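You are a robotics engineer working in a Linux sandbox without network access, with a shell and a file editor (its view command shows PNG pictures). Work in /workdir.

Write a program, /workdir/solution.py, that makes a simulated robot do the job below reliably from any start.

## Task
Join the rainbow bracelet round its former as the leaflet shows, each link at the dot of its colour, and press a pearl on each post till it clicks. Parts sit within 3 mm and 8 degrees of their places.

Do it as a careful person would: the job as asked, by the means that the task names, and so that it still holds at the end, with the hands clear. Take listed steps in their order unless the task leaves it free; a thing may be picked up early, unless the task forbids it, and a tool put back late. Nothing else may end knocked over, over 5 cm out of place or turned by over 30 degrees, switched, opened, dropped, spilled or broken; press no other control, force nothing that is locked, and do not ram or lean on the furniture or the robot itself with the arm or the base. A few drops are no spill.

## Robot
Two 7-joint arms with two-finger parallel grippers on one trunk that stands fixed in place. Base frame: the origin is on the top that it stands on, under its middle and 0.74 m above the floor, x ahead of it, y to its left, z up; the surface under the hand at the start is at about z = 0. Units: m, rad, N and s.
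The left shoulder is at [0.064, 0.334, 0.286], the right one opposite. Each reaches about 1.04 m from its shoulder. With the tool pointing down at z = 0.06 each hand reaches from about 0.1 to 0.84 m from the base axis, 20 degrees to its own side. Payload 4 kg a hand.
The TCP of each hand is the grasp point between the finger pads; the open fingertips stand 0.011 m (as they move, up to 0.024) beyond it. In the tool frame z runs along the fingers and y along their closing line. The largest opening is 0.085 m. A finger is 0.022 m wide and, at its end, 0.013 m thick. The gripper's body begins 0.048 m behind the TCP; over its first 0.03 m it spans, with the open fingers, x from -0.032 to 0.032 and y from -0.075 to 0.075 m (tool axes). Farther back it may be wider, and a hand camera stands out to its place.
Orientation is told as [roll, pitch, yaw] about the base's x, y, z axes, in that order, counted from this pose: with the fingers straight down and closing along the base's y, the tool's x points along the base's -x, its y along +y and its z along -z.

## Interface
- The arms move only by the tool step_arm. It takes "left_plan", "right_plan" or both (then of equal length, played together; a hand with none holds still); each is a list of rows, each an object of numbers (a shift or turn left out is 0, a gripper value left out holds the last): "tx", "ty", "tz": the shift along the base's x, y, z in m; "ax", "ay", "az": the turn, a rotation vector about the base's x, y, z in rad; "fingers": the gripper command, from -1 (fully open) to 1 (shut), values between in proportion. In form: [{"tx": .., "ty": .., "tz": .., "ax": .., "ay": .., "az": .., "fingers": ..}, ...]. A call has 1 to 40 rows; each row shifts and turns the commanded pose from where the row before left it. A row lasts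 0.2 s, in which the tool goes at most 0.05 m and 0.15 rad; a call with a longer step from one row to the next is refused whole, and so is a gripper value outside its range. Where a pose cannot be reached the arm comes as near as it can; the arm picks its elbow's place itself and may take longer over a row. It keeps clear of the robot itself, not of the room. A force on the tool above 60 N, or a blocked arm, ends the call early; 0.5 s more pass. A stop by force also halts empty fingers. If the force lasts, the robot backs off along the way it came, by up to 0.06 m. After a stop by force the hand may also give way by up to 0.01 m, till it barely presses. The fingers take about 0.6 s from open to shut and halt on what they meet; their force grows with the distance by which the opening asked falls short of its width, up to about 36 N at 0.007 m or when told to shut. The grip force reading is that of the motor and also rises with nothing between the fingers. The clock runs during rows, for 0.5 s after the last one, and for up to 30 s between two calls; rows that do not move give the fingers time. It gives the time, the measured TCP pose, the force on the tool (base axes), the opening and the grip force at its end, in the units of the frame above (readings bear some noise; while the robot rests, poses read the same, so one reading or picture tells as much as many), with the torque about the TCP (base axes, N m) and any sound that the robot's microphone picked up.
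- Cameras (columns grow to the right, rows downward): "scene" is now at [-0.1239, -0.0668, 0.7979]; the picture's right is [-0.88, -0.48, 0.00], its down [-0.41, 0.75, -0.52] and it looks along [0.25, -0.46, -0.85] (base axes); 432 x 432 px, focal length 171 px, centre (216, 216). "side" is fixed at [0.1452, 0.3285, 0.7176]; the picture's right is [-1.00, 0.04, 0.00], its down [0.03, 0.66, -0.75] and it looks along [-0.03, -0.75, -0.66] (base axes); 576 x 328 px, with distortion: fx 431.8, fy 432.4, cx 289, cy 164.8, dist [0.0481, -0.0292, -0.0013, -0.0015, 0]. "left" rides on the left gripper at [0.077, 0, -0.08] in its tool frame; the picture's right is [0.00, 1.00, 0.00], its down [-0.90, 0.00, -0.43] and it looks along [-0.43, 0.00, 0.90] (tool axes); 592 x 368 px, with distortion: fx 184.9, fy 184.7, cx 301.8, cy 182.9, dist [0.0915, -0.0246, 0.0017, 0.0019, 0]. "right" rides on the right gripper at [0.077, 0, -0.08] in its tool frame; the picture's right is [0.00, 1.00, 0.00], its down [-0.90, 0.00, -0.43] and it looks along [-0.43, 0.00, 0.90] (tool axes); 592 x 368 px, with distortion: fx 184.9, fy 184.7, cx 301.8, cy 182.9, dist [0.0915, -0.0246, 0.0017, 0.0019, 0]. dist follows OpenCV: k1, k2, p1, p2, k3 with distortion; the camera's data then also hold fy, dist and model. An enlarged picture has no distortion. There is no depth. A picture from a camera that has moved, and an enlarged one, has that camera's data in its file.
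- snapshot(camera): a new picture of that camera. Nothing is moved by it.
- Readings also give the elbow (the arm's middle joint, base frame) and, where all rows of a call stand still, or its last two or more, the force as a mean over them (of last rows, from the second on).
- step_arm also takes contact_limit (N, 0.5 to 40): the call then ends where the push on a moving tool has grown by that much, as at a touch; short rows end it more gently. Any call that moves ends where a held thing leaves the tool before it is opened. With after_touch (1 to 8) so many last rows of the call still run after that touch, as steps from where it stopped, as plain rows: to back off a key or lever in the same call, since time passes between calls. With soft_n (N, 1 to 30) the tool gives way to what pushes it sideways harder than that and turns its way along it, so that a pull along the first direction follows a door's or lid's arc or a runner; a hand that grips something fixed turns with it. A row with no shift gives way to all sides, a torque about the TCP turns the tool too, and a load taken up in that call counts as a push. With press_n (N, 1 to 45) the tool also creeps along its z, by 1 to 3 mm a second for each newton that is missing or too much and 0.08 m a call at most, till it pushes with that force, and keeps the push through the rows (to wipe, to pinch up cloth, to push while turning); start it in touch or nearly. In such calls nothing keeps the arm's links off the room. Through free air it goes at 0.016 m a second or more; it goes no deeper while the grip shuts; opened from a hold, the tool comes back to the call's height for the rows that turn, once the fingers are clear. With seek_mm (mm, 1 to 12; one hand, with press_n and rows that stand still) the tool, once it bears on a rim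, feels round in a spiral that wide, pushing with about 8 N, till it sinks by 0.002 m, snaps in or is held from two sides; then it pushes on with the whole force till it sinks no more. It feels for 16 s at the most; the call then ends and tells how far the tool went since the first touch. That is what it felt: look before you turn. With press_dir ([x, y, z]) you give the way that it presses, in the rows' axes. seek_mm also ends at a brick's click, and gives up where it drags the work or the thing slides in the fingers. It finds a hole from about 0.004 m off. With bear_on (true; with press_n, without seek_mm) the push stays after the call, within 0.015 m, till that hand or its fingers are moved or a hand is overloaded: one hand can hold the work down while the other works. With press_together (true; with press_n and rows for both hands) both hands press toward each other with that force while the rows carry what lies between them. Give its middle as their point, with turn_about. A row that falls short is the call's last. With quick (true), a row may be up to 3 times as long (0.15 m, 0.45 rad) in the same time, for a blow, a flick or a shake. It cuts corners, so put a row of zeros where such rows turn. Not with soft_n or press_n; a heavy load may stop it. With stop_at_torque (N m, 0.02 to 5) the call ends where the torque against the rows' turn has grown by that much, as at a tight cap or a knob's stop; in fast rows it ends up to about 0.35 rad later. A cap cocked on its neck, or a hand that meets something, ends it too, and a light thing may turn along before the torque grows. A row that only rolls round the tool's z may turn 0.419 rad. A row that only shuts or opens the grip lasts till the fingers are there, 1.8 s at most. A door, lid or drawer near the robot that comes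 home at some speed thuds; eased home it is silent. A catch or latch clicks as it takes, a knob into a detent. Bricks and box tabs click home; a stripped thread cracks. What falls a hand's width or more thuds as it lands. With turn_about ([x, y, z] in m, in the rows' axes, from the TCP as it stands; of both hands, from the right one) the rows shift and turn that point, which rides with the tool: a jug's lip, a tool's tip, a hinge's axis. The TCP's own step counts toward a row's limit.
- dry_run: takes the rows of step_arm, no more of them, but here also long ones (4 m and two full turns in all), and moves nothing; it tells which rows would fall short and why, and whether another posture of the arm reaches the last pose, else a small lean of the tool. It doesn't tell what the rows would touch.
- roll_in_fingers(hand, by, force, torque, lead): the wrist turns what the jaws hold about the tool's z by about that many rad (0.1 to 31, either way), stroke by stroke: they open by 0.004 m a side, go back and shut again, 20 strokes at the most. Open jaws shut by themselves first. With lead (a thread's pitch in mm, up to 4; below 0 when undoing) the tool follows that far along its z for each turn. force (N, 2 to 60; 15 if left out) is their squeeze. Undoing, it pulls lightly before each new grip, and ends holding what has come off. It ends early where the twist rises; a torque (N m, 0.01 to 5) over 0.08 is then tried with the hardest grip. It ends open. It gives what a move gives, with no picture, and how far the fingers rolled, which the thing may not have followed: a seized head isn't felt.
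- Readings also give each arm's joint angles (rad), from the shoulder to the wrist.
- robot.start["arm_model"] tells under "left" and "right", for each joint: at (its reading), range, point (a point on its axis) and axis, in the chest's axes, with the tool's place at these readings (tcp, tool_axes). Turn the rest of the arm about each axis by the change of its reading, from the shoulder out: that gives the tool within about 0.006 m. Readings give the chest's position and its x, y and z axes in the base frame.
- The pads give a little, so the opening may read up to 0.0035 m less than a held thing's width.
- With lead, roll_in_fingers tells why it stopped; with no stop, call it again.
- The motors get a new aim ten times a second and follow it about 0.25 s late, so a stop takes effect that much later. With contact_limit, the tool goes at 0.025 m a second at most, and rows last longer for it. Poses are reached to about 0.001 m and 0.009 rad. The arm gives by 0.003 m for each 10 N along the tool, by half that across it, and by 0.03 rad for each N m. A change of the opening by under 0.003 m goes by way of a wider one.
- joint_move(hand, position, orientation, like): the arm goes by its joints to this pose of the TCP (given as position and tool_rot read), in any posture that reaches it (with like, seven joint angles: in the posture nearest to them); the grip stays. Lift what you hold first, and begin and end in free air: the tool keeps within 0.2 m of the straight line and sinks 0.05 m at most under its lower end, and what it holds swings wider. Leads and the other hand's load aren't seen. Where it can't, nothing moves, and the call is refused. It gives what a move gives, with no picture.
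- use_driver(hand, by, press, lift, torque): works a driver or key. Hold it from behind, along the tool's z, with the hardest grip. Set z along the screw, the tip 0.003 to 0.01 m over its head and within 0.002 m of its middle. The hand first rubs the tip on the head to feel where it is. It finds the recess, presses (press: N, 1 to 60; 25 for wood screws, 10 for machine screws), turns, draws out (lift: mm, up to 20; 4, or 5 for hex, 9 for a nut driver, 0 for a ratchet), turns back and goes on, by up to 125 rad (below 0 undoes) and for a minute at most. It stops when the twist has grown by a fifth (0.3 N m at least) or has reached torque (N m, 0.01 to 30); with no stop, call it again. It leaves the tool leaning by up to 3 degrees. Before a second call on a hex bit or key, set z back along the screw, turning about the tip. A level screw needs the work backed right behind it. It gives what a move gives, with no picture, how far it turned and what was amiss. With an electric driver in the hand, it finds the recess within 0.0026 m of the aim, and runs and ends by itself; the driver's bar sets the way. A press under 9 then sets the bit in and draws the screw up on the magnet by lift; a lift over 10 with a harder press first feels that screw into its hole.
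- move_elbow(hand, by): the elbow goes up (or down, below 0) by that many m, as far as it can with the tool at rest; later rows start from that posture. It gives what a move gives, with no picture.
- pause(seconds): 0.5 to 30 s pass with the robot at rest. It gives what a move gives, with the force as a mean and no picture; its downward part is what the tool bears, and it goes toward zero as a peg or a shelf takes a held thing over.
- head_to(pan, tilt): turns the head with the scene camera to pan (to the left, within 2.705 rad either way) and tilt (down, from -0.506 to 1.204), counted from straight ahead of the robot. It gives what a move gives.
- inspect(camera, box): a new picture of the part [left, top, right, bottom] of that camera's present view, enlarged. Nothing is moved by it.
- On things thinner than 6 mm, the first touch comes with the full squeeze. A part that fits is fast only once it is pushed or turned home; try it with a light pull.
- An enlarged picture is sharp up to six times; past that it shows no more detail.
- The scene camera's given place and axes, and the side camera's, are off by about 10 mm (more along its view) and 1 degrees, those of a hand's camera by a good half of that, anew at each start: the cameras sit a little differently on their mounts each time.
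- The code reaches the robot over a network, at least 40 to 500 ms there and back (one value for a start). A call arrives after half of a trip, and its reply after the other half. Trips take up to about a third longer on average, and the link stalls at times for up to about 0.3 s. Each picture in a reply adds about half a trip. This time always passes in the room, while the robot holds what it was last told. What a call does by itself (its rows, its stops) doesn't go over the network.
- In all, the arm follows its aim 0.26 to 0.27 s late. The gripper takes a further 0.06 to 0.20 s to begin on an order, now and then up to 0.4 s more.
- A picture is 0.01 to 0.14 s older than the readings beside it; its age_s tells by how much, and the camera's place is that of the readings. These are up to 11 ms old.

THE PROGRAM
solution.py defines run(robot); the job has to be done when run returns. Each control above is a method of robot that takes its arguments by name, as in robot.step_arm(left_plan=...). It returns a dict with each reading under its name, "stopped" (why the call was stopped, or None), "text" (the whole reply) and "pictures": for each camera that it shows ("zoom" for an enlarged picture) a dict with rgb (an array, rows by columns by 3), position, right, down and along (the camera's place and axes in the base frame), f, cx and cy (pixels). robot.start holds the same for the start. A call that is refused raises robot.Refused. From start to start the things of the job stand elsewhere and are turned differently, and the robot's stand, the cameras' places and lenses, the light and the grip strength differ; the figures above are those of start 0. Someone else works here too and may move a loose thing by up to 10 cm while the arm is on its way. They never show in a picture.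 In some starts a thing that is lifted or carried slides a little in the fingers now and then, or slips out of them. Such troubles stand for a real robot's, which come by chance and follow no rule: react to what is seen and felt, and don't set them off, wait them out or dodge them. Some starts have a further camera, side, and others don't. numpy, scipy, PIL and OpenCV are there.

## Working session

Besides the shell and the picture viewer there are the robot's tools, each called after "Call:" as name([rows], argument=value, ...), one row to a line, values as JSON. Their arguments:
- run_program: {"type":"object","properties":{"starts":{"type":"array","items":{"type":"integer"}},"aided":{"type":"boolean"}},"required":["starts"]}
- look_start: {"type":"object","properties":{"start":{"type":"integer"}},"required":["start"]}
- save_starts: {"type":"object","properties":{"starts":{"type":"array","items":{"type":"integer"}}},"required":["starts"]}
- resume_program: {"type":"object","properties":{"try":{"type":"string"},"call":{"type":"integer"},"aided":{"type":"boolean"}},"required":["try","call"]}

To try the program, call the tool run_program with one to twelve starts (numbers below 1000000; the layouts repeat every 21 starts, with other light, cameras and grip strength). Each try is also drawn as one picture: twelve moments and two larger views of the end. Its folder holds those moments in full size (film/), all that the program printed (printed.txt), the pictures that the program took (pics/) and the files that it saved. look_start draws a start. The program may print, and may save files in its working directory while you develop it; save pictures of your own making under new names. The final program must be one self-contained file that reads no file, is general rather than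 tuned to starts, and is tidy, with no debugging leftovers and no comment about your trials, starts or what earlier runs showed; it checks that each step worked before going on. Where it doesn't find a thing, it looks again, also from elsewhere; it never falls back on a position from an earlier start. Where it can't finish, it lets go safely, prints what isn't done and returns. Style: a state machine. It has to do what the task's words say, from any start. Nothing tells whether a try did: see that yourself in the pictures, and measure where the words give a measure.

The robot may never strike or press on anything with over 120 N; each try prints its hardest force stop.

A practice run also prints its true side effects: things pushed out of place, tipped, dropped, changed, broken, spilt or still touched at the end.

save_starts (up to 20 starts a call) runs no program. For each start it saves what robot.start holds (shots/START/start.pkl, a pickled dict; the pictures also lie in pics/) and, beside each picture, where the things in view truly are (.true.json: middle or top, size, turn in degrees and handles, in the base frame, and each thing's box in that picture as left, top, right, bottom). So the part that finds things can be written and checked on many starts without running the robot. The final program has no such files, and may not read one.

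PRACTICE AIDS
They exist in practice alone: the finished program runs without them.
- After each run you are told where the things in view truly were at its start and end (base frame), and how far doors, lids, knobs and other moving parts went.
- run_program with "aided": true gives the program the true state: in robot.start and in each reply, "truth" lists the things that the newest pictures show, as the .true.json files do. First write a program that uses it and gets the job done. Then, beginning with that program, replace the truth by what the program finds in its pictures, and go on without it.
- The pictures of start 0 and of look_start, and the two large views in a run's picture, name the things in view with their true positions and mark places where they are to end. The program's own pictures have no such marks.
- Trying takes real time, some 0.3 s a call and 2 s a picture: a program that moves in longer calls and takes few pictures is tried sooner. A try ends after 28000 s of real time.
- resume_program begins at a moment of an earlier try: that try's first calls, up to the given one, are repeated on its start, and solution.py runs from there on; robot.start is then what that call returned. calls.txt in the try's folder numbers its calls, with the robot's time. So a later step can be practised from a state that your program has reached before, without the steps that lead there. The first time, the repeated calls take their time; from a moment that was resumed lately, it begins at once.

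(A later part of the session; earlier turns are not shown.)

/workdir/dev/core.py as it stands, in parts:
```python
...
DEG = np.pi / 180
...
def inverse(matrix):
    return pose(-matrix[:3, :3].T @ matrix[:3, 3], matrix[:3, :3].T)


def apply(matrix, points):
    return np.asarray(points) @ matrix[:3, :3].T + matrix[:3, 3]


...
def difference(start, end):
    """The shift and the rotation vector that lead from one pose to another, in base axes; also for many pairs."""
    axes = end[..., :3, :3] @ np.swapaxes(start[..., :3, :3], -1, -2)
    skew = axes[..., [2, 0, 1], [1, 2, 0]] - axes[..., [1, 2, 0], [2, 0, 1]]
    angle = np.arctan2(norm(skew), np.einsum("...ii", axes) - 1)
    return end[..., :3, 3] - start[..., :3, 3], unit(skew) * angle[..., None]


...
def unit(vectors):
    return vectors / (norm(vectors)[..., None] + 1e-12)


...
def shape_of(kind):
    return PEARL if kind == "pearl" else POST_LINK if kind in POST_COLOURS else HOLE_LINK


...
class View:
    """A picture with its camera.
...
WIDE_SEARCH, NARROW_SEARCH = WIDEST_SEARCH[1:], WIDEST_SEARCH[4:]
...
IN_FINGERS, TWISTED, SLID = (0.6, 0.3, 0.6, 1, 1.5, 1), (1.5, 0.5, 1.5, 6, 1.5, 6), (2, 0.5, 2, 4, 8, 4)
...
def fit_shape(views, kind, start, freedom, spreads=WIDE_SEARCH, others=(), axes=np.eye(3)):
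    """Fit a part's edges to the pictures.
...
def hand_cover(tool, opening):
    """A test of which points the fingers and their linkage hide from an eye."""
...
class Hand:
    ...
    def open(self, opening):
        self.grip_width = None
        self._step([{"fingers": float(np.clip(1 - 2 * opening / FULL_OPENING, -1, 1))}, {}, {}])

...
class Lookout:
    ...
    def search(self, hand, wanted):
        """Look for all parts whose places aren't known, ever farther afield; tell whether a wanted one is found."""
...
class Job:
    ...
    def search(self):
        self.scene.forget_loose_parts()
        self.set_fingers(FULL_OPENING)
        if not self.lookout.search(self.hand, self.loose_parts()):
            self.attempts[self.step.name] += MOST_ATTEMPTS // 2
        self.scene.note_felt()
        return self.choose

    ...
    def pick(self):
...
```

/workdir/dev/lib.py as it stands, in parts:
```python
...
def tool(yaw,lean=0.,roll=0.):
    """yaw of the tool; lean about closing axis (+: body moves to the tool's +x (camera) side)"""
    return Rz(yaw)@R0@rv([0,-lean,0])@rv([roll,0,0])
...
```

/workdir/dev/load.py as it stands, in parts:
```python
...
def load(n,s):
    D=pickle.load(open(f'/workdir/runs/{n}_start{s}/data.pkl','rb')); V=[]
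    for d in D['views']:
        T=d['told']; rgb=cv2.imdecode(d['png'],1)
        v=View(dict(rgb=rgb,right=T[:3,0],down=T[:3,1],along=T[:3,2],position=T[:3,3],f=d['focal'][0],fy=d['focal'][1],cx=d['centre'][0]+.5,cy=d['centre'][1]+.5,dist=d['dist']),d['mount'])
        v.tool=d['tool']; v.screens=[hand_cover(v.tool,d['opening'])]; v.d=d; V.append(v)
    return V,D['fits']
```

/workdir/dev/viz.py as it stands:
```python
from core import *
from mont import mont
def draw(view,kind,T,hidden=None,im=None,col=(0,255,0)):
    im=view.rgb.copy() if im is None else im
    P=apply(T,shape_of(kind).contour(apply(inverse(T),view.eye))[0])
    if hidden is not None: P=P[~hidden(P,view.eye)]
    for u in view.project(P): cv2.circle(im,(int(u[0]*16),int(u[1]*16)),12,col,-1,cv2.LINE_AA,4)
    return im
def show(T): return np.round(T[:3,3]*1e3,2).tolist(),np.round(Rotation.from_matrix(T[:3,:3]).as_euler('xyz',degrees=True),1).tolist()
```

```bash
cd /workdir/dev; cat > t79.py <<'E'
import glob,re,numpy as np,pickle
np.set_printoptions(precision=1,suppress=True,linewidth=170)
R=[]
num=lambda s:[float(x) for x in re.findall(r'-?\d+\.\d*',s)]
for f in sorted(glob.glob('/workdir/runs/0[2-5]*_start*/log.txt')):
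    if int(f.split('/')[-2][:3])<29: continue
    L=open(f).read().splitlines(); cur=None
    for i,l in enumerate(L):
        m=re.search(r'PICK (\w) (orange|green|purple|blue|yellow)',l)
        if m:
            plan=[x for x in L[:i] if ' plan ' in x][-1]
            cur=dict(run=f.split('/')[-2],kind=m[2],plan=plan.split('plan')[1],moved=[],views=[],feel=[],sc=[],pick=num(L[i+1].split('off')[1])[:3] if 'off' in L[i+1] else None)
        elif cur is None: continue
        elif 'in fingers moved' in l: cur['moved'].append(num(l.split('moved')[1].split(' v')[0])); cur['views'].append(int(re.search(r' v(\d+)',l)[1])); cur['sc'].append(num(l.split('[')[-1]))
        elif 'feel 4.0' in l and cur['moved']: cur['feel'].append(num(l.split('off')[1])[:3])
        elif 'RELEASE' in l:
            if ' seat ' in cur['plan'] and cur['feel'] and 'drop 0' in cur['plan'] and 'tilt 0' in cur['plan'] and cur['pick']: R.append(cur)
            cur=None
        elif re.search('RECOVER|REPLAN|LET_GO',l): cur=None
pickle.dump(R,open('t79.pkl','wb'))
for kinds in(('orange',),('green',),('purple',),('blue','yellow')):
  for wide in(0,1):
    A=[r for r in R if r['kind'] in kinds and (r['moved'][0][6]>20)==wide]
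    if len(A)<4: continue
    z=np.array([np.sum([m[2] for m in r['moved']]) for r in A]); e=np.array([r['feel'][-1][2]-4 for r in A]); p=np.array([r['pick'][2] for r in A])
    print(kinds,'wide' if wide else 'across',len(A),'retry',sum(len(r['moved'])>1 for r in A),'fit z sd %.2f'%z.std(),'touch err mean %.2f sd %.2f'%(e.mean(),e.std()),'slope %.2f'%np.polyfit(z,e,1)[0],'| true z (fit+err) sd %.2f'%(z+e).std(),'minus pick off sd %.2f'%(z+e-p).std())
    if kinds==('orange',) and not wide: print(np.array(sorted(zip(z,e,p,[len(r['moved']) for r in A]))).T)
E
python3 t79.py
```

```text
('orange',) across 30 retry 4 fit z sd 1.06 touch err mean -0.88 sd 0.77 slope -0.51 | true z (fit+err) sd 0.76 minus pick off sd 0.75
[[-0.1 -0.1  0.   0.   0.1  0.1  0.1  0.1  0.2  0.2  0.3  0.3  0.3  0.4  0.4  0.5  0.5  0.5  0.5  0.6  0.7  0.7  0.8  1.4  1.9  2.5  2.6  3.   3.1  3.8]
 [-0.8 -0.3 -1.  -1.  -0.9 -0.7 -0.4  0.2 -1.1 -0.7 -0.2 -0.2 -0.2 -0.7 -0.6 -1.1 -0.8 -0.3 -0.2 -0.2 -0.7 -0.6 -1.  -0.8 -2.4 -1.  -2.6 -2.8 -0.4 -2.8]
 [-0.7 -0.  -1.2 -0.3 -0.  -0.5  0.4 -0.5 -0.  -0.6 -0.3 -0.2  0.1  0.2  0.2 -0.2 -0.5  0.4  0.5  0.3  0.8  0.3 -0.5  0.1  0.1  1.  -0.5  0.1 -0.2 -0.5]
 [ 1.   1.   1.   1.   1.   1.   1.   1.   1.   1.   1.   1.   1.   1.   1.   1.   1.   1.   1.   1.   1.   1.   2.   1.   1.   4.   1.   2.   4.   1. ]]
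('green',) across 14 retry 0 fit z sd 1.10 touch err mean -0.21 sd 0.59 slope -0.37 | true z (fit+err) sd 0.80 minus pick off sd 0.59
('purple',) across 28 retry 3 fit z sd 0.93 touch err mean 0.14 sd 0.46 slope 0.06 | true z (fit+err) sd 1.09 minus pick off sd 1.09
('blue', 'yellow') across 120 retry 4 fit z sd 0.91 touch err mean -0.28 sd 0.47 slope -0.14 | true z (fit+err) sd 0.90 minus pick off sd 0.81
('blue', 'yellow') wide 18 retry 0 fit z sd 0.77 touch err mean -0.45 sd 0.54 slope -0.25 | true z (fit+err) sd 0.76 minus pick off sd 0.52
```

```bash
cd /workdir/dev; nproc; cat > t80.py <<'E'
import pickle,numpy as np,collections,multiprocessing as mp
R=pickle.load(open('t79.pkl','rb')); by=collections.defaultdict(list)
for r in R: by[r['run']].append(r)
def one(run):
    import core
    try: D=pickle.load(open(f'/workdir/runs/{run}/data.pkl','rb'))
    except Exception as e: return []
    out=[]
    for r in by[run]:
        k=r['views'][0]; f=[f for f in D['fits'] if f['views']==[k]][0]; v=D['views'][k]
        out.append(dict(r,view={a:b for a,b in v.items() if a!='truth'},start=f['start']))
    return out
if __name__=='__main__':
    with mp.Pool(6) as p: C=sum(p.map(one,list(by)),[])
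    pickle.dump(C,open('t80.pkl','wb')); print(len(C))
E
time python3 t80.py; cat load.py
```

```text
2
203
from viz import *
import pickle
def load(n,s):
    D=pickle.load(open(f'/workdir/runs/{n}_start{s}/data.pkl','rb')); V=[]
    for d in D['views']:
        T=d['told']; rgb=cv2.imdecode(d['png'],1)
        v=View(dict(rgb=rgb,right=T[:3,0],down=T[:3,1],along=T[:3,2],position=T[:3,3],f=d['focal'][0],fy=d['focal'][1],cx=d['centre'][0]+.5,cy=d['centre'][1]+.5,dist=d['dist']),d['mount'])
        v.tool=d['tool']; v.screens=[hand_cover(v.tool,d['opening'])]; v.d=d; V.append(v)
    return V,D['fits']
real	0m10.985s
user	0m3.443s
sys	0m16.298s
```

```bash
cd /workdir/dev; cat > t81.py <<'E'
import pickle,sys,multiprocessing as mp,os
os.environ['OMP_NUM_THREADS']='1'
from core import *
cv2.setNumThreads(1)
np.set_printoptions(precision=1,suppress=True,linewidth=190)
C=pickle.load(open('t80.pkl','rb'))
def mk(d):
    T=d['told']; v=View(dict(rgb=cv2.imdecode(d['png'],1),right=T[:3,0],down=T[:3,1],along=T[:3,2],position=T[:3,3],f=d['focal'][0],fy=d['focal'][1],cx=d['centre'][0]+.5,cy=d['centre'][1]+.5,dist=d['dist']),d['mount'])
    v.tool=d['tool']; v.screens=[hand_cover(v.tool,d['opening'])]; return v
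def variants(v,kind,start):
    axes=v.tool[:3,:3]; mid=apply(start,shape_of(kind).middle); sight=unit(mid-v.eye); across=unit(np.cross(axes[:,1],sight)); sax=np.c_[across,np.cross(sight,across),sight]
    o={}; o['plain']=p=fit_shape([v],kind,start,IN_FINGERS,NARROW_SEARCH,axes=axes)
    def tw(name,free,ax):
        t=p
        for _ in range(2): t=fit_shape([v],kind,t.pose,free,WIDE_SEARCH[1:],axes=ax)
        o[name]=t
    tw('tw',TWISTED,axes)
    tw('sight.3',(1.5,.5,.3,6,1.5,6),sax)
    tw('sight.15',(1.5,.5,.15,6,1.5,6),sax)
    tw('z.3',(1.5,.5,.3,6,1.5,6),axes)
    return o
def one(c):
    v=mk(c['view']); sh=shape_of(c['kind']); h0=inverse(v.tool)@c['start']; out={}
    for n,f in variants(v,c['kind'],c['start']).items():
        h=inverse(v.tool)@f.pose; out[n]=np.r_[(apply(h,sh.middle)-apply(h0,sh.middle))*1e3,difference(h0,h)[1]/DEG,f.score, (apply(c['start'],sh.middle)-apply(f.pose,sh.middle))[2]*1e3]
    return out
if __name__=='__main__':
    with mp.Pool(2) as p: O=p.map(one,C)
    pickle.dump(O,open('t81.pkl','wb'))
E
cat > t82.py <<'E'
import pickle,numpy as np
np.set_printoptions(precision=1,suppress=True,linewidth=190)
C=pickle.load(open('t80.pkl','rb')); O=pickle.load(open('t81.pkl','rb'))
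def down(c,m):   # downward part of a tool-frame shift
    return -(c['view']['tool'][:3,:3]@np.array(m[:3]))[2]
truth=np.array([sum(down(c,m) for m in c['moved'])+c['feel'][-1][2]-4+.3 for c in C])
names=[n for n in O[0] if n!='plain']
for kinds in(('orange',),('green',),('purple',),('blue','yellow')):
    I=[i for i,c in enumerate(C) if c['kind'] in kinds]; print(kinds,len(I))
    def rep(n,pick):
        e=np.array([pick(O[i])[7]-truth[i] for i in I]); s=np.mean([pick(O[i])[6] for i in I]); print(f'   {n:14s} mean {e.mean():5.2f} rms {np.sqrt((e**2).mean()):.2f} >1.5: {(abs(e)>1.5).sum()} max {abs(e).max():.1f} score {s:.3f}')
    rep('plain',lambda o:o['plain'])
    for n in names:
        for g in(.005,.03): rep(f'{n} {g}',lambda o:o[n] if o[n][6]>o['plain'][6]+g else o['plain'])
E
time python3 t81.py; python3 t82.py
```

```text
('orange',) 30
   plain          mean -0.06 rms 0.82 >1.5: 1 max 3.6 score 0.777
   tw 0.005       mean  0.52 rms 0.90 >1.5: 4 max 2.5 score 0.803
   tw 0.03        mean  0.05 rms 0.91 >1.5: 2 max 3.6 score 0.799
   sight.3 0.005  mean  0.04 rms 0.83 >1.5: 1 max 3.6 score 0.803
   sight.3 0.03   mean -0.01 rms 0.83 >1.5: 1 max 3.6 score 0.800
   sight.15 0.005 mean  0.00 rms 0.83 >1.5: 1 max 3.6 score 0.803
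   sight.15 0.03  mean -0.01 rms 0.83 >1.5: 1 max 3.6 score 0.800
   z.3 0.005      mean  0.05 rms 0.85 >1.5: 1 max 3.6 score 0.803
   z.3 0.03       mean -0.03 rms 0.82 >1.5: 1 max 3.6 score 0.800
('green',) 14
   plain          mean  0.11 rms 0.53 >1.5: 0 max 0.8 score 0.675
   tw 0.005       mean -0.09 rms 0.60 >1.5: 0 max 1.0 score 0.741
   tw 0.03        mean -0.08 rms 0.49 >1.5: 0 max 0.8 score 0.734
   sight.3 0.005  mean -0.06 rms 0.49 >1.5: 0 max 0.9 score 0.739
   sight.3 0.03   mean -0.03 rms 0.46 >1.5: 0 max 0.8 score 0.734
   sight.15 0.005 mean -0.03 rms 0.47 >1.5: 0 max 0.8 score 0.736
   sight.15 0.03  mean -0.01 rms 0.46 >1.5: 0 max 0.8 score 0.731
   z.3 0.005      mean -0.08 rms 0.51 >1.5: 0 max 0.9 score 0.740
   z.3 0.03       mean -0.04 rms 0.47 >1.5: 0 max 0.8 score 0.735
('purple',) 27
   plain          mean -0.51 rms 0.90 >1.5: 2 max 3.2 score 0.775
   tw 0.005       mean -0.53 rms 0.77 >1.5: 2 max 2.2 score 0.812
   tw 0.03        mean -0.51 rms 0.77 >1.5: 2 max 2.2 score 0.806
   sight.3 0.005  mean -0.52 rms 0.78 >1.5: 2 max 2.2 score 0.812
   sight.3 0.03   mean -0.51 rms 0.77 >1.5: 2 max 2.2 score 0.807
   sight.15 0.005 mean -0.51 rms 0.78 >1.5: 2 max 2.2 score 0.812
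   sight.15 0.03  mean -0.51 rms 0.77 >1.5: 2 max 2.2 score 0.807
   z.3 0.005      mean -0.51 rms 0.78 >1.5: 2 max 2.2 score 0.810
   z.3 0.03       mean -0.51 rms 0.78 >1.5: 2 max 2.2 score 0.805
('blue', 'yellow') 132
   plain          mean -0.15 rms 0.78 >1.5: 4 max 5.7 score 0.739
   tw 0.005       mean -0.06 rms 0.69 >1.5: 2 max 5.7 score 0.772
   tw 0.03        mean -0.08 rms 0.68 >1.5: 2 max 5.7 score 0.769
   sight.3 0.005  mean -0.08 rms 0.69 >1.5: 2 max 5.7 score 0.768
   sight.3 0.03   mean -0.09 rms 0.69 >1.5: 2 max 5.7 score 0.765
   sight.15 0.005 mean -0.10 rms 0.69 >1.5: 2 max 5.7 score 0.766
   sight.15 0.03  mean -0.10 rms 0.69 >1.5: 2 max 5.7 score 0.764
   z.3 0.005      mean -0.08 rms 0.68 >1.5: 2 max 5.7 score 0.771
   z.3 0.03       mean -0.09 rms 0.68 >1.5: 2 max 5.7 score 0.769
real	0m44.893s
user	1m26.099s
sys	0m0.293s
```

```bash
cd /workdir/dev; cat >> t82.py <<'E'
print()
for i,c in enumerate(C):
    o=O[i]; pk=lambda n:o[n] if o[n][6]>o['plain'][6]+.005 else o['plain']
    if abs(pk('tw')[7]-truth[i])>1.5 or abs(pk('sight.3')[7]-truth[i])>1.5 or len(c['moved'])>1:
        print(c['run'],c['kind'],'tries',len(c['moved']),'truth %.1f'%truth[i],'logged',np.array(c['moved'][0][:6]),'sum',np.sum(c['moved'],0)[:6],'\n      tw',o['tw'][:6],o['tw'][6].round(2),'sight',o['sight.3'][:6],o['sight.3'][6].round(2),'plain',o['plain'][:6],o['plain'][6].round(2))
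E
python3 t82.py | sed -n '/^$/,$p'
```

```text
030_start47 blue tries 4 truth -0.2 logged [-0.1  0.6 -0.2 -0.3  0.4  1.6] sum [-0.1  0.6 -0.8 -0.5 -0.4  2.1] 
      tw [-0.2  0.7 -0.1 -0.4  0.4  1.7] 0.73 sight [-0.1  0.7 -0.1 -0.4  0.4  1.7] 0.73 plain [-0.1  0.6 -0.2 -0.3  0.4  1.6] 0.73
034_start71 orange tries 2 truth 0.5 logged [-2.6  0.6  0.9 -2.5 -3.  -2.7] sum [-2.4  0.6  0.8 -2.2 -2.6 -2.7] 
      tw [-2.6  0.6  0.9 -2.5 -3.  -2.7] 0.78 sight [-1.9  0.6  0.1 -2.4 -2.1 -2.8] 0.77 plain [-1.3  0.1 -0.4  0.1 -1.  -2.2] 0.77
034_start96 yellow tries 3 truth -0.3 logged [-0.3 -0.4 -0.1  0.3 -0.2 -0.2] sum [-0.3 -0.4 -0.1  0.2 -0.2 -0.3] 
      tw [-0.3 -0.4 -0.1  0.4 -0.2 -0.1] 0.78 sight [-0.3 -0.4 -0.1  0.4 -0.2 -0.1] 0.78 plain [-0.3 -0.4 -0.1  0.3 -0.2 -0.2] 0.78
035_start59 orange tries 1 truth 1.8 logged [-2.2  0.8  3.8 -2.1 -4.  -0. ] sum [-2.2  0.8  3.8 -2.1 -4.   0. ] 
      tw [-2.2  0.8  3.8 -2.1 -4.  -0. ] 0.76 sight [-0.2  0.5  1.8 -1.3 -1.7 -0.2] 0.77 plain [-0.3  0.5  1.5 -1.  -1.1 -0.7] 0.74
035_start63 yellow tries 2 truth 6.3 logged [ 0.4 -0.4  0.6  0.1 -0.2  0.1] sum [ 0.1 -0.5  6.8  0.1 -0.2 -0.2] 
      tw [ 0.3 -0.4  0.7  0.1 -0.2  0.1] 0.81 sight [ 0.4 -0.4  0.7  0.1 -0.2  0.1] 0.81 plain [ 0.4 -0.4  0.6  0.1 -0.2  0.1] 0.81
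035_start65 blue tries 1 truth 1.2 logged [-0.3  0.4 -0.6 -0.3 -0.2  0.6] sum [-0.3  0.4 -0.6 -0.3 -0.2  0.6] 
      tw [-0.2  0.4 -0.8 -0.3 -0.1  0.6] 0.72 sight [-0.3  0.4 -0.7 -0.3 -0.1  0.6] 0.72 plain [-0.3  0.4 -0.6 -0.3 -0.2  0.6] 0.72
035_start65 orange tries 2 truth 1.1 logged [-1.7  0.5  2.3 -0.  -1.3 -1.1] sum [-2.4  0.5  3.  -0.3 -3.  -1.2] 
      tw [-1.7  0.5  2.3 -0.  -1.3 -1.1] 0.78 sight [-0.2  0.5  0.9  0.2  1.9 -0.9] 0.75 plain [-0.   0.5  0.7  0.3  0.5 -0.6] 0.78
037_start78 blue tries 4 truth 1.9 logged [ 0.1  0.8  0.5 -0.4 -1.4  1.5] sum [ 0.1  0.9  0.3 -1.1 -1.8  2.5] 
      tw [ 0.   0.8  0.7 -0.5 -1.4  1.6] 0.75 sight [ 0.1  0.8  0.6 -0.5 -1.4  1.6] 0.75 plain [ 0.1  0.8  0.5 -0.4 -1.4  1.5] 0.74
037_start78 purple tries 8 truth 3.3 logged [0.6 0.5 1.2 3.  2.9 2.9] sum [0.1 0.6 2.1 2.7 2.6 3.2] 
      tw [0.6 0.5 1.2 3.  2.9 2.9] 0.86 sight [1.  0.5 0.6 2.7 3.  2.9] 0.85 plain [ 0.2  0.5 -0.1  0.5 -0.4  0.4] 0.61
038_start80 orange tries 4 truth 4.0 logged [-2.7  0.9  2.4 -1.6 -4.  -0.8] sum [-3.6  0.8  3.1 -0.2 -4.8 -0.5] 
      tw [-2.7  0.9  2.4 -1.6 -4.  -0.8] 0.79 sight [-0.5  0.5  0.5 -0.9 -0.3 -1.4] 0.79 plain [-0.4  0.5  0.4 -0.7 -0.2 -1.4] 0.78
038_start81 purple tries 4 truth 1.8 logged [-0.2  1.   2.3  0.6  4.7  0.8] sum [0.5 1.1 1.7 1.  4.8 0.5] 
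      tw [ 0.4  1.1 -1.2 -1.1  0.2  0.6] 0.69 sight [ 0.2  1.  -0.9 -0.9  0.3  0.7] 0.7 plain [ 0.1  0.8 -0.7 -0.2  0.4  1.3] 0.69
040_start94 orange tries 4 truth 2.2 logged [-2.3  1.1  2.4 -3.4 -2.1 -2.7] sum [-2.4  1.2  2.5 -4.2 -2.3 -3. ] 
      tw [-2.3  1.1  2.4 -3.4 -2.1 -2.7] 0.78 sight [-1.   1.2  1.1 -4.4 -0.5 -3. ] 0.74 plain [-0.7  0.5  0.7 -0.4 -0.1 -2.3] 0.76
040_start98 orange tries 1 truth 0.8 logged [-2.   0.7  2.6 -1.6 -3.7 -0.5] sum [-2.   0.7  2.6 -1.6 -3.7 -0.5] 
      tw [-2.   0.7  2.6 -1.6 -3.7 -0.5] 0.76 sight [ 0.5  0.3  0.3 -0.3  0.3 -0.7] 0.77 plain [ 0.3  0.3  0.4 -0.1 -0.1 -0.7] 0.76
040_start99 orange tries 1 truth 0.6 logged [-2.7  0.6  1.9 -0.8 -2.5 -2.7] sum [-2.7  0.6  1.9 -0.8 -2.5 -2.7] 
      tw [-2.7  0.6  1.9 -0.8 -2.5 -2.7] 0.81 sight [-0.9  0.6  0.4 -0.8 -0.5 -2.4] 0.82 plain [-0.9  0.3  0.3  0.5 -0.6 -1.8] 0.78
```

```bash
cd /workdir; cp -r dev/src dev/hist/src_047; sed -n '/^class Planner/,/def sweep/p' dev/src/50_planner.py | grep -v '^\s*$'; for d in runs/04[0-9]_start*; do grep -q "finished" $d/printed.txt 2>/dev/null && tail -1 $d/calls.txt | cut -d' ' -f2; done | sort -n | tail -8 | tr '\n' ' '
```

```text
class Planner:
    """Chooses grips, viewpoints and ways that keep clear of all that the scene holds."""
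    def __init__(self, scene):
        self.scene = scene
        self.shunned = []  # Working poses in which something went wrong.
    def hover(self, hand, tool, load=NO_LOAD):
        """The pose, raised to where the hand and its load (points in the tool frame) may travel."""
        centres, radii = laden_balls(hand.opening, load)
        lowest = (apply(tool, centres)[:, 2] - np.maximum(radii - KEEP_OFF, 0)).min()
        over_former = norm((tool[:3, 3] - self.scene.centre)[:2]) < DISC_RADIUS + 0.06
        level = (BRACELET_TOP if over_former else POST_HEIGHT + FELT_HEIGHT) + TRAVEL_GAP + 2 * MM
        return shift(z=max(level - lowest, 0)) @ tool
    def roomy(self, hand, tool, opening, load=NO_LOAD):
        """The pose, or one close by, in which hand and load are well off the tall things, also at that opening."""
        asides = np.vstack([np.zeros(3), *polar(np.array([4, 8, 14, 22, 32])[:, None] * MM, YAWS)])
        tools = np.array([shift(*aside) @ tool for aside in asides])
        gaps = np.min([self.scene.tall_gaps(hand, tools, width, load) for width in (hand.opening, opening)], axis=0)
        return tools[(np.minimum(gaps, 7 * MM) - 0.1 * norm(asides)).argmax()]
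    def travel(self, hand, way, load=NO_LOAD):
        """Take the arm through the postures of a way; where it strays from them, the rest is planned anew."""
        for _ in range(4):
            if all(hand.swing(joints) for joints in way):
                return
            miss, spin = difference(hand.pose, hand.arm.forward(way[-1][None])[0][0])
            if norm(miss) < 4 * MM and norm(spin) < 0.04:
                return
            way = self.route(hand, way[-1], load)
        raise Hindered("the arm keeps straying from its way")
    def travel_over(self, hand, tool, joints, load=NO_LOAD):
        """Take the hand to the hover over a working pose, in a posture like the given one."""
        over = self.roomy(hand, self.hover(hand, tool, load), hand.opening, load)
        self.travel(hand, self.route(hand, hand.arm.follow(over[None], joints[None])[0][0], load), load)
    def way_out(self, hand, tool, load=NO_LOAD, straight=np.inf):
        """The poses from a working pose to where the hand may travel: so far straight up, then to more room."""
        over = self.hover(hand, tool, load)
        return [shift(z=min(straight, over[2, 3] - tool[2, 3])) @ tool, self.roomy(hand, over, hand.opening, load)]
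    def postures(self, hand, tools):
        """For each pose the posture a little over it, its cost, and the arm's gap; like poses share them."""
        first, same = distinct(tools[:, :3].reshape(-1, 12) / np.tile([0.1, 0.1, 0.1, 0.02], 3))
        below, cost = hand.arm.solve(tools[first])
        above, reached = hand.arm.follow(raised(tools[first], 50 * MM), below)
        gaps = np.minimum(self.scene.arm_gaps(hand, below), self.scene.arm_gaps(hand, above))
        return above[same], np.where(reached, cost, np.inf)[same], gaps[same]
    def assess(self, hand, part, tools, widths, play, prior, spare=0.0):
        """The cost of each working pose on top of its prior cost, and the posture a little over it.
        The fingers open from the widths by the play. The cost is infinite where the pose can't be taken,
        or where many others promise more. spare: by how much the gaps may be narrower than usual.
        """
        first, same = distinct(np.c_[tools[:, :3].reshape(-1, 12), widths] / (0.1 * MM))
        tools, widths, least = tools[first], widths[first], LEAST_GAP - spare
        promise, (low, tall) = np.full(len(tools), np.inf), np.full((2, len(tools)), np.inf)
        np.minimum.at(promise, same, prior)
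        tips = tools[:, 2, 3] + tools[:, 2, 2] * tip_reach(widths) - np.abs(tools[:, 2, 0]) * PAD_HALF_WIDTH
        free = (tools[:, 2, 2] < -0.4) & (tips > least)
        for width, more, height in itertools.product(np.unique(widths), (0, play), (0, 50 * MM)):
            chosen = free & (widths == width)
            tall[chosen] = np.minimum(tall[chosen],
                                      self.scene.tall_gaps(hand, raised(tools[chosen], height), width + more))
            free &= tall > least - spare
        free[np.argsort(np.where(free, promise, np.inf))[MOST_POSES:]] = False
        for width, height in itertools.product(np.unique(widths), (0, 8 * MM, 20 * MM)):
            chosen = free & (widths == width)
            low[chosen] = np.minimum(low[chosen],
                                     self.scene.low_gaps(raised(tools[chosen], height), width + play, part))
            free &= low > least
        cost, joints = np.full(len(tools), np.inf), np.zeros((len(tools), 7))
        if free.any():
            joints[free], posture, arm = self.postures(hand, tools[free])
            gap = np.minimum(tall[free], arm)
            tight = np.exp(-low[free] / (2 * MM)) + np.exp(-gap / (10 * MM)) + np.exp(-gap / (2.5 * MM))
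            cost[free] = np.where(arm > least, posture + 1.2 * tight, np.inf)
        for tool in self.shunned:
            close_by = norm(tools[:, :3, 3] - tool[:3, 3]) < 20 * MM
            cost += 1.5 * close_by * (np.abs(tools - tool)[:, :3, :3].max((1, 2)) < 0.25)
        return prior + cost[same], joints[same]
    def grasps(self, hand, part, options=None):
        """The holds that the hand can take, each with its whole cost and its posture."""
        options = options or list(holds(part.shape, part.pose))
        if not options:
            return []
        grips, tools, _, costs, _ = zip(*options)
        costs, postures = self.assess(hand, part, np.array(tools), np.array([grip.width for grip in grips]), PLAY,
                                      np.array(costs))
        costs += 0.08 * np.abs(postures - hand.joints).max(1)
        return [hold._replace(cost=cost, joints=joints)
                for hold, cost, joints in zip(options, costs, postures) if np.isfinite(cost)]
    def transfer(self, hand, part, grasps, goals, spare=0.0):
        """The best way to bring a part to one of the goals with one of the grasps; None if there is none."""
        if not grasps or not goals:
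            return None
        places = np.array([shift(z=goal.drop) @ goal.pose for goal in goals])
        puts = (places @ np.array([inverse(hold.held) for hold in grasps])[:, None]).reshape(-1, 4, 4)
        widths, starts = (np.repeat(values, len(goals), 0)
                          for values in zip(*[(hold.grip.width, hold.joints) for hold in grasps]))
        prior = np.add.outer([hold.cost for hold in grasps], [goal.cost for goal in goals]).ravel()
        costs, joints = self.assess(hand, part, puts, widths, PLAY, prior, spare)
        costs += 0.2 * np.abs(joints - starts).max(1)
        best = costs.argmin()
        if np.isinf(costs[best]):
            return None
        return Transfer(hand, part, grasps[best // len(goals)], goals[best % len(goals)], joints[best], costs[best])
    def stopovers(self, hand, part, seats):
        """Goals on free spots of the table, from which the hand can bring the part to its seat with a new grip."""
        options = [hold._replace(tool=shift(z=seat.drop) @ hold.tool, cost=hold.cost + seat.cost)
                   for seat in seats[:3] for hold in holds(part.shape, seat.pose)]
        grips, tools, _, costs, _ = zip(*options)
        costs = self.assess(hand, part, np.array(tools), np.array([grip.width for grip in grips]), PLAY,
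                            np.array(costs))[0]
        chosen = []
        for k in np.argsort(costs):
            if np.isfinite(costs[k]) and all(np.abs(tools[k] - tools[other])[:3, :3].max() > 0.3 for other in chosen):
                chosen.append(k)
        places = [pose(spot, rotation(yaw * UP)) for spot in self.scene.free_spots(part) for yaw in YAWS]
        totals, each = np.full(len(places), np.inf), np.ones(len(places))
        for k in chosen[:3] if places else ():
            picks = np.array(places) @ inverse(options[k].held)
            totals = np.minimum(totals, self.assess(hand, part, picks, each * grips[k].width, PLAY, each * costs[k])[0])
        return [Goal(places[k], 0.0, totals[k], False) for k in np.argsort(totals)[:60] if np.isfinite(totals[k])]
    def rightings(self, hand, part):
        """Goals on free spots where a fallen part, let go, settles on its foot.
        Dearer ones leave it on its side, such that the hand can next take it from its top end, or as it is.
        """
        shape, goals = part.shape, []
        spots = np.array([pose(spot, rotation(yaw * UP)) for spot in self.scene.free_spots(part)[:3] for yaw in YAWS])
        rolls = [(askew * DEG, 3 + 0.08 * askew) for askew in ((0, 12, 22, 30) if shape is PEARL else (0, 10))]
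        rolls += [(90 * DEG, 6), (105 * DEG, 6.3)]
        rolls += [(np.pi, 15 + 3 * part.stopovers)] * int(tilt(part.pose) > 150 * DEG)
        for (roll, cost), sign in itertools.product(rolls, (-1, 1)) if len(spots) else ():
            lying, costs = resting(shape, turn(y=sign * roll), 0.0), np.full(len(spots), float(cost))
            if 45 * DEG < roll < 135 * DEG:
                hold = min(holds(shape, lying),
                           key=lambda hold: hold.cost + 5 * abs(hold.held[2, 2] + np.cos(roll - 50 * DEG)))
                costs = self.assess(hand, part, spots @ hold.tool, np.full(len(spots), hold.grip.width), PLAY, costs)[0]
            goals += [Goal(spots[k] @ lying, drop, costs[k] + 200 * drop, False)
                      for k in np.flatnonzero(np.isfinite(costs)) for drop in (0.5 * MM, 3.5 * MM)]
        return goals
    def clearings(self, part):
        """Goals on free spots for a part just as it lies or hangs."""
        centred = shift(*-part.middle) @ part.pose
        return [Goal(resting(part.shape, pose(spot) @ turn(z=yaw) @ centred, spot[2]), 5 * MM, 0.0, False)
                for spot in self.scene.free_spots(part) for yaw in YAWS]
    def choose(self, hands, parts, seats):
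        """The best next move toward one of the seats: straight there, or to where the part can be gripped anew.
        The first of the hands is at work; the other costs more, as they have to change places.
        """
        grasps = functools.lru_cache(maxsize=None)(self.grasps)
        upright = [part for part in parts if tilt(part.pose) < UPRIGHT]
        def moves():
            for hand, part in itertools.product(hands, upright):
                yield self.transfer(hand, part, grasps(hand, part), seats), CHANGE_COST * (hand is not hands[0])
            for part, last in itertools.product(upright[:2], hands):
                stopovers = self.stopovers(last, part, seats)
                for first in hands:
                    changes = (first is not hands[0]) + (last is not first)
                    yield (self.transfer(first, part, grasps(first, part), stopovers),
                           CHANGE_COST * changes + 0.5 + 2 * part.stopovers)
            for hand, part in itertools.product(hands, parts):
                if part not in upright:
                    yield (self.transfer(hand, part, grasps(hand, part), self.rightings(hand, part)),
                           CHANGE_COST * (hand is not hands[0]))
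        best, least, content = None, np.inf, 2.0
        for move, extra in moves():
            if move and move.cost + extra < least:
                best, least = move, move.cost + extra
            content += 1.0 / len(parts)
            if least < content:
                break
        return best
    def rescue(self, hands, part):
        """A move that merely takes a part out of a corner, a pearl gripped like a ball; None if there is none."""
        place = pearl_at(part.middle, bearing(part.middle - self.scene.centre)) if part.shape is PEARL else part.pose
        options = [hold._replace(held=inverse(hold.tool) @ part.pose) for hold in holds(part.shape, place)]
        moves = (self.transfer(hand, part, self.grasps(hand, part, options), self.clearings(part)) for hand in hands)
        return next(filter(None, moves), None)
    def sweep(self, hands, part, tools, strokes, prior):
1086.7 1086.8 1341.0 1412.2 1777.6 1810.4 1819.4 1831.4 
```

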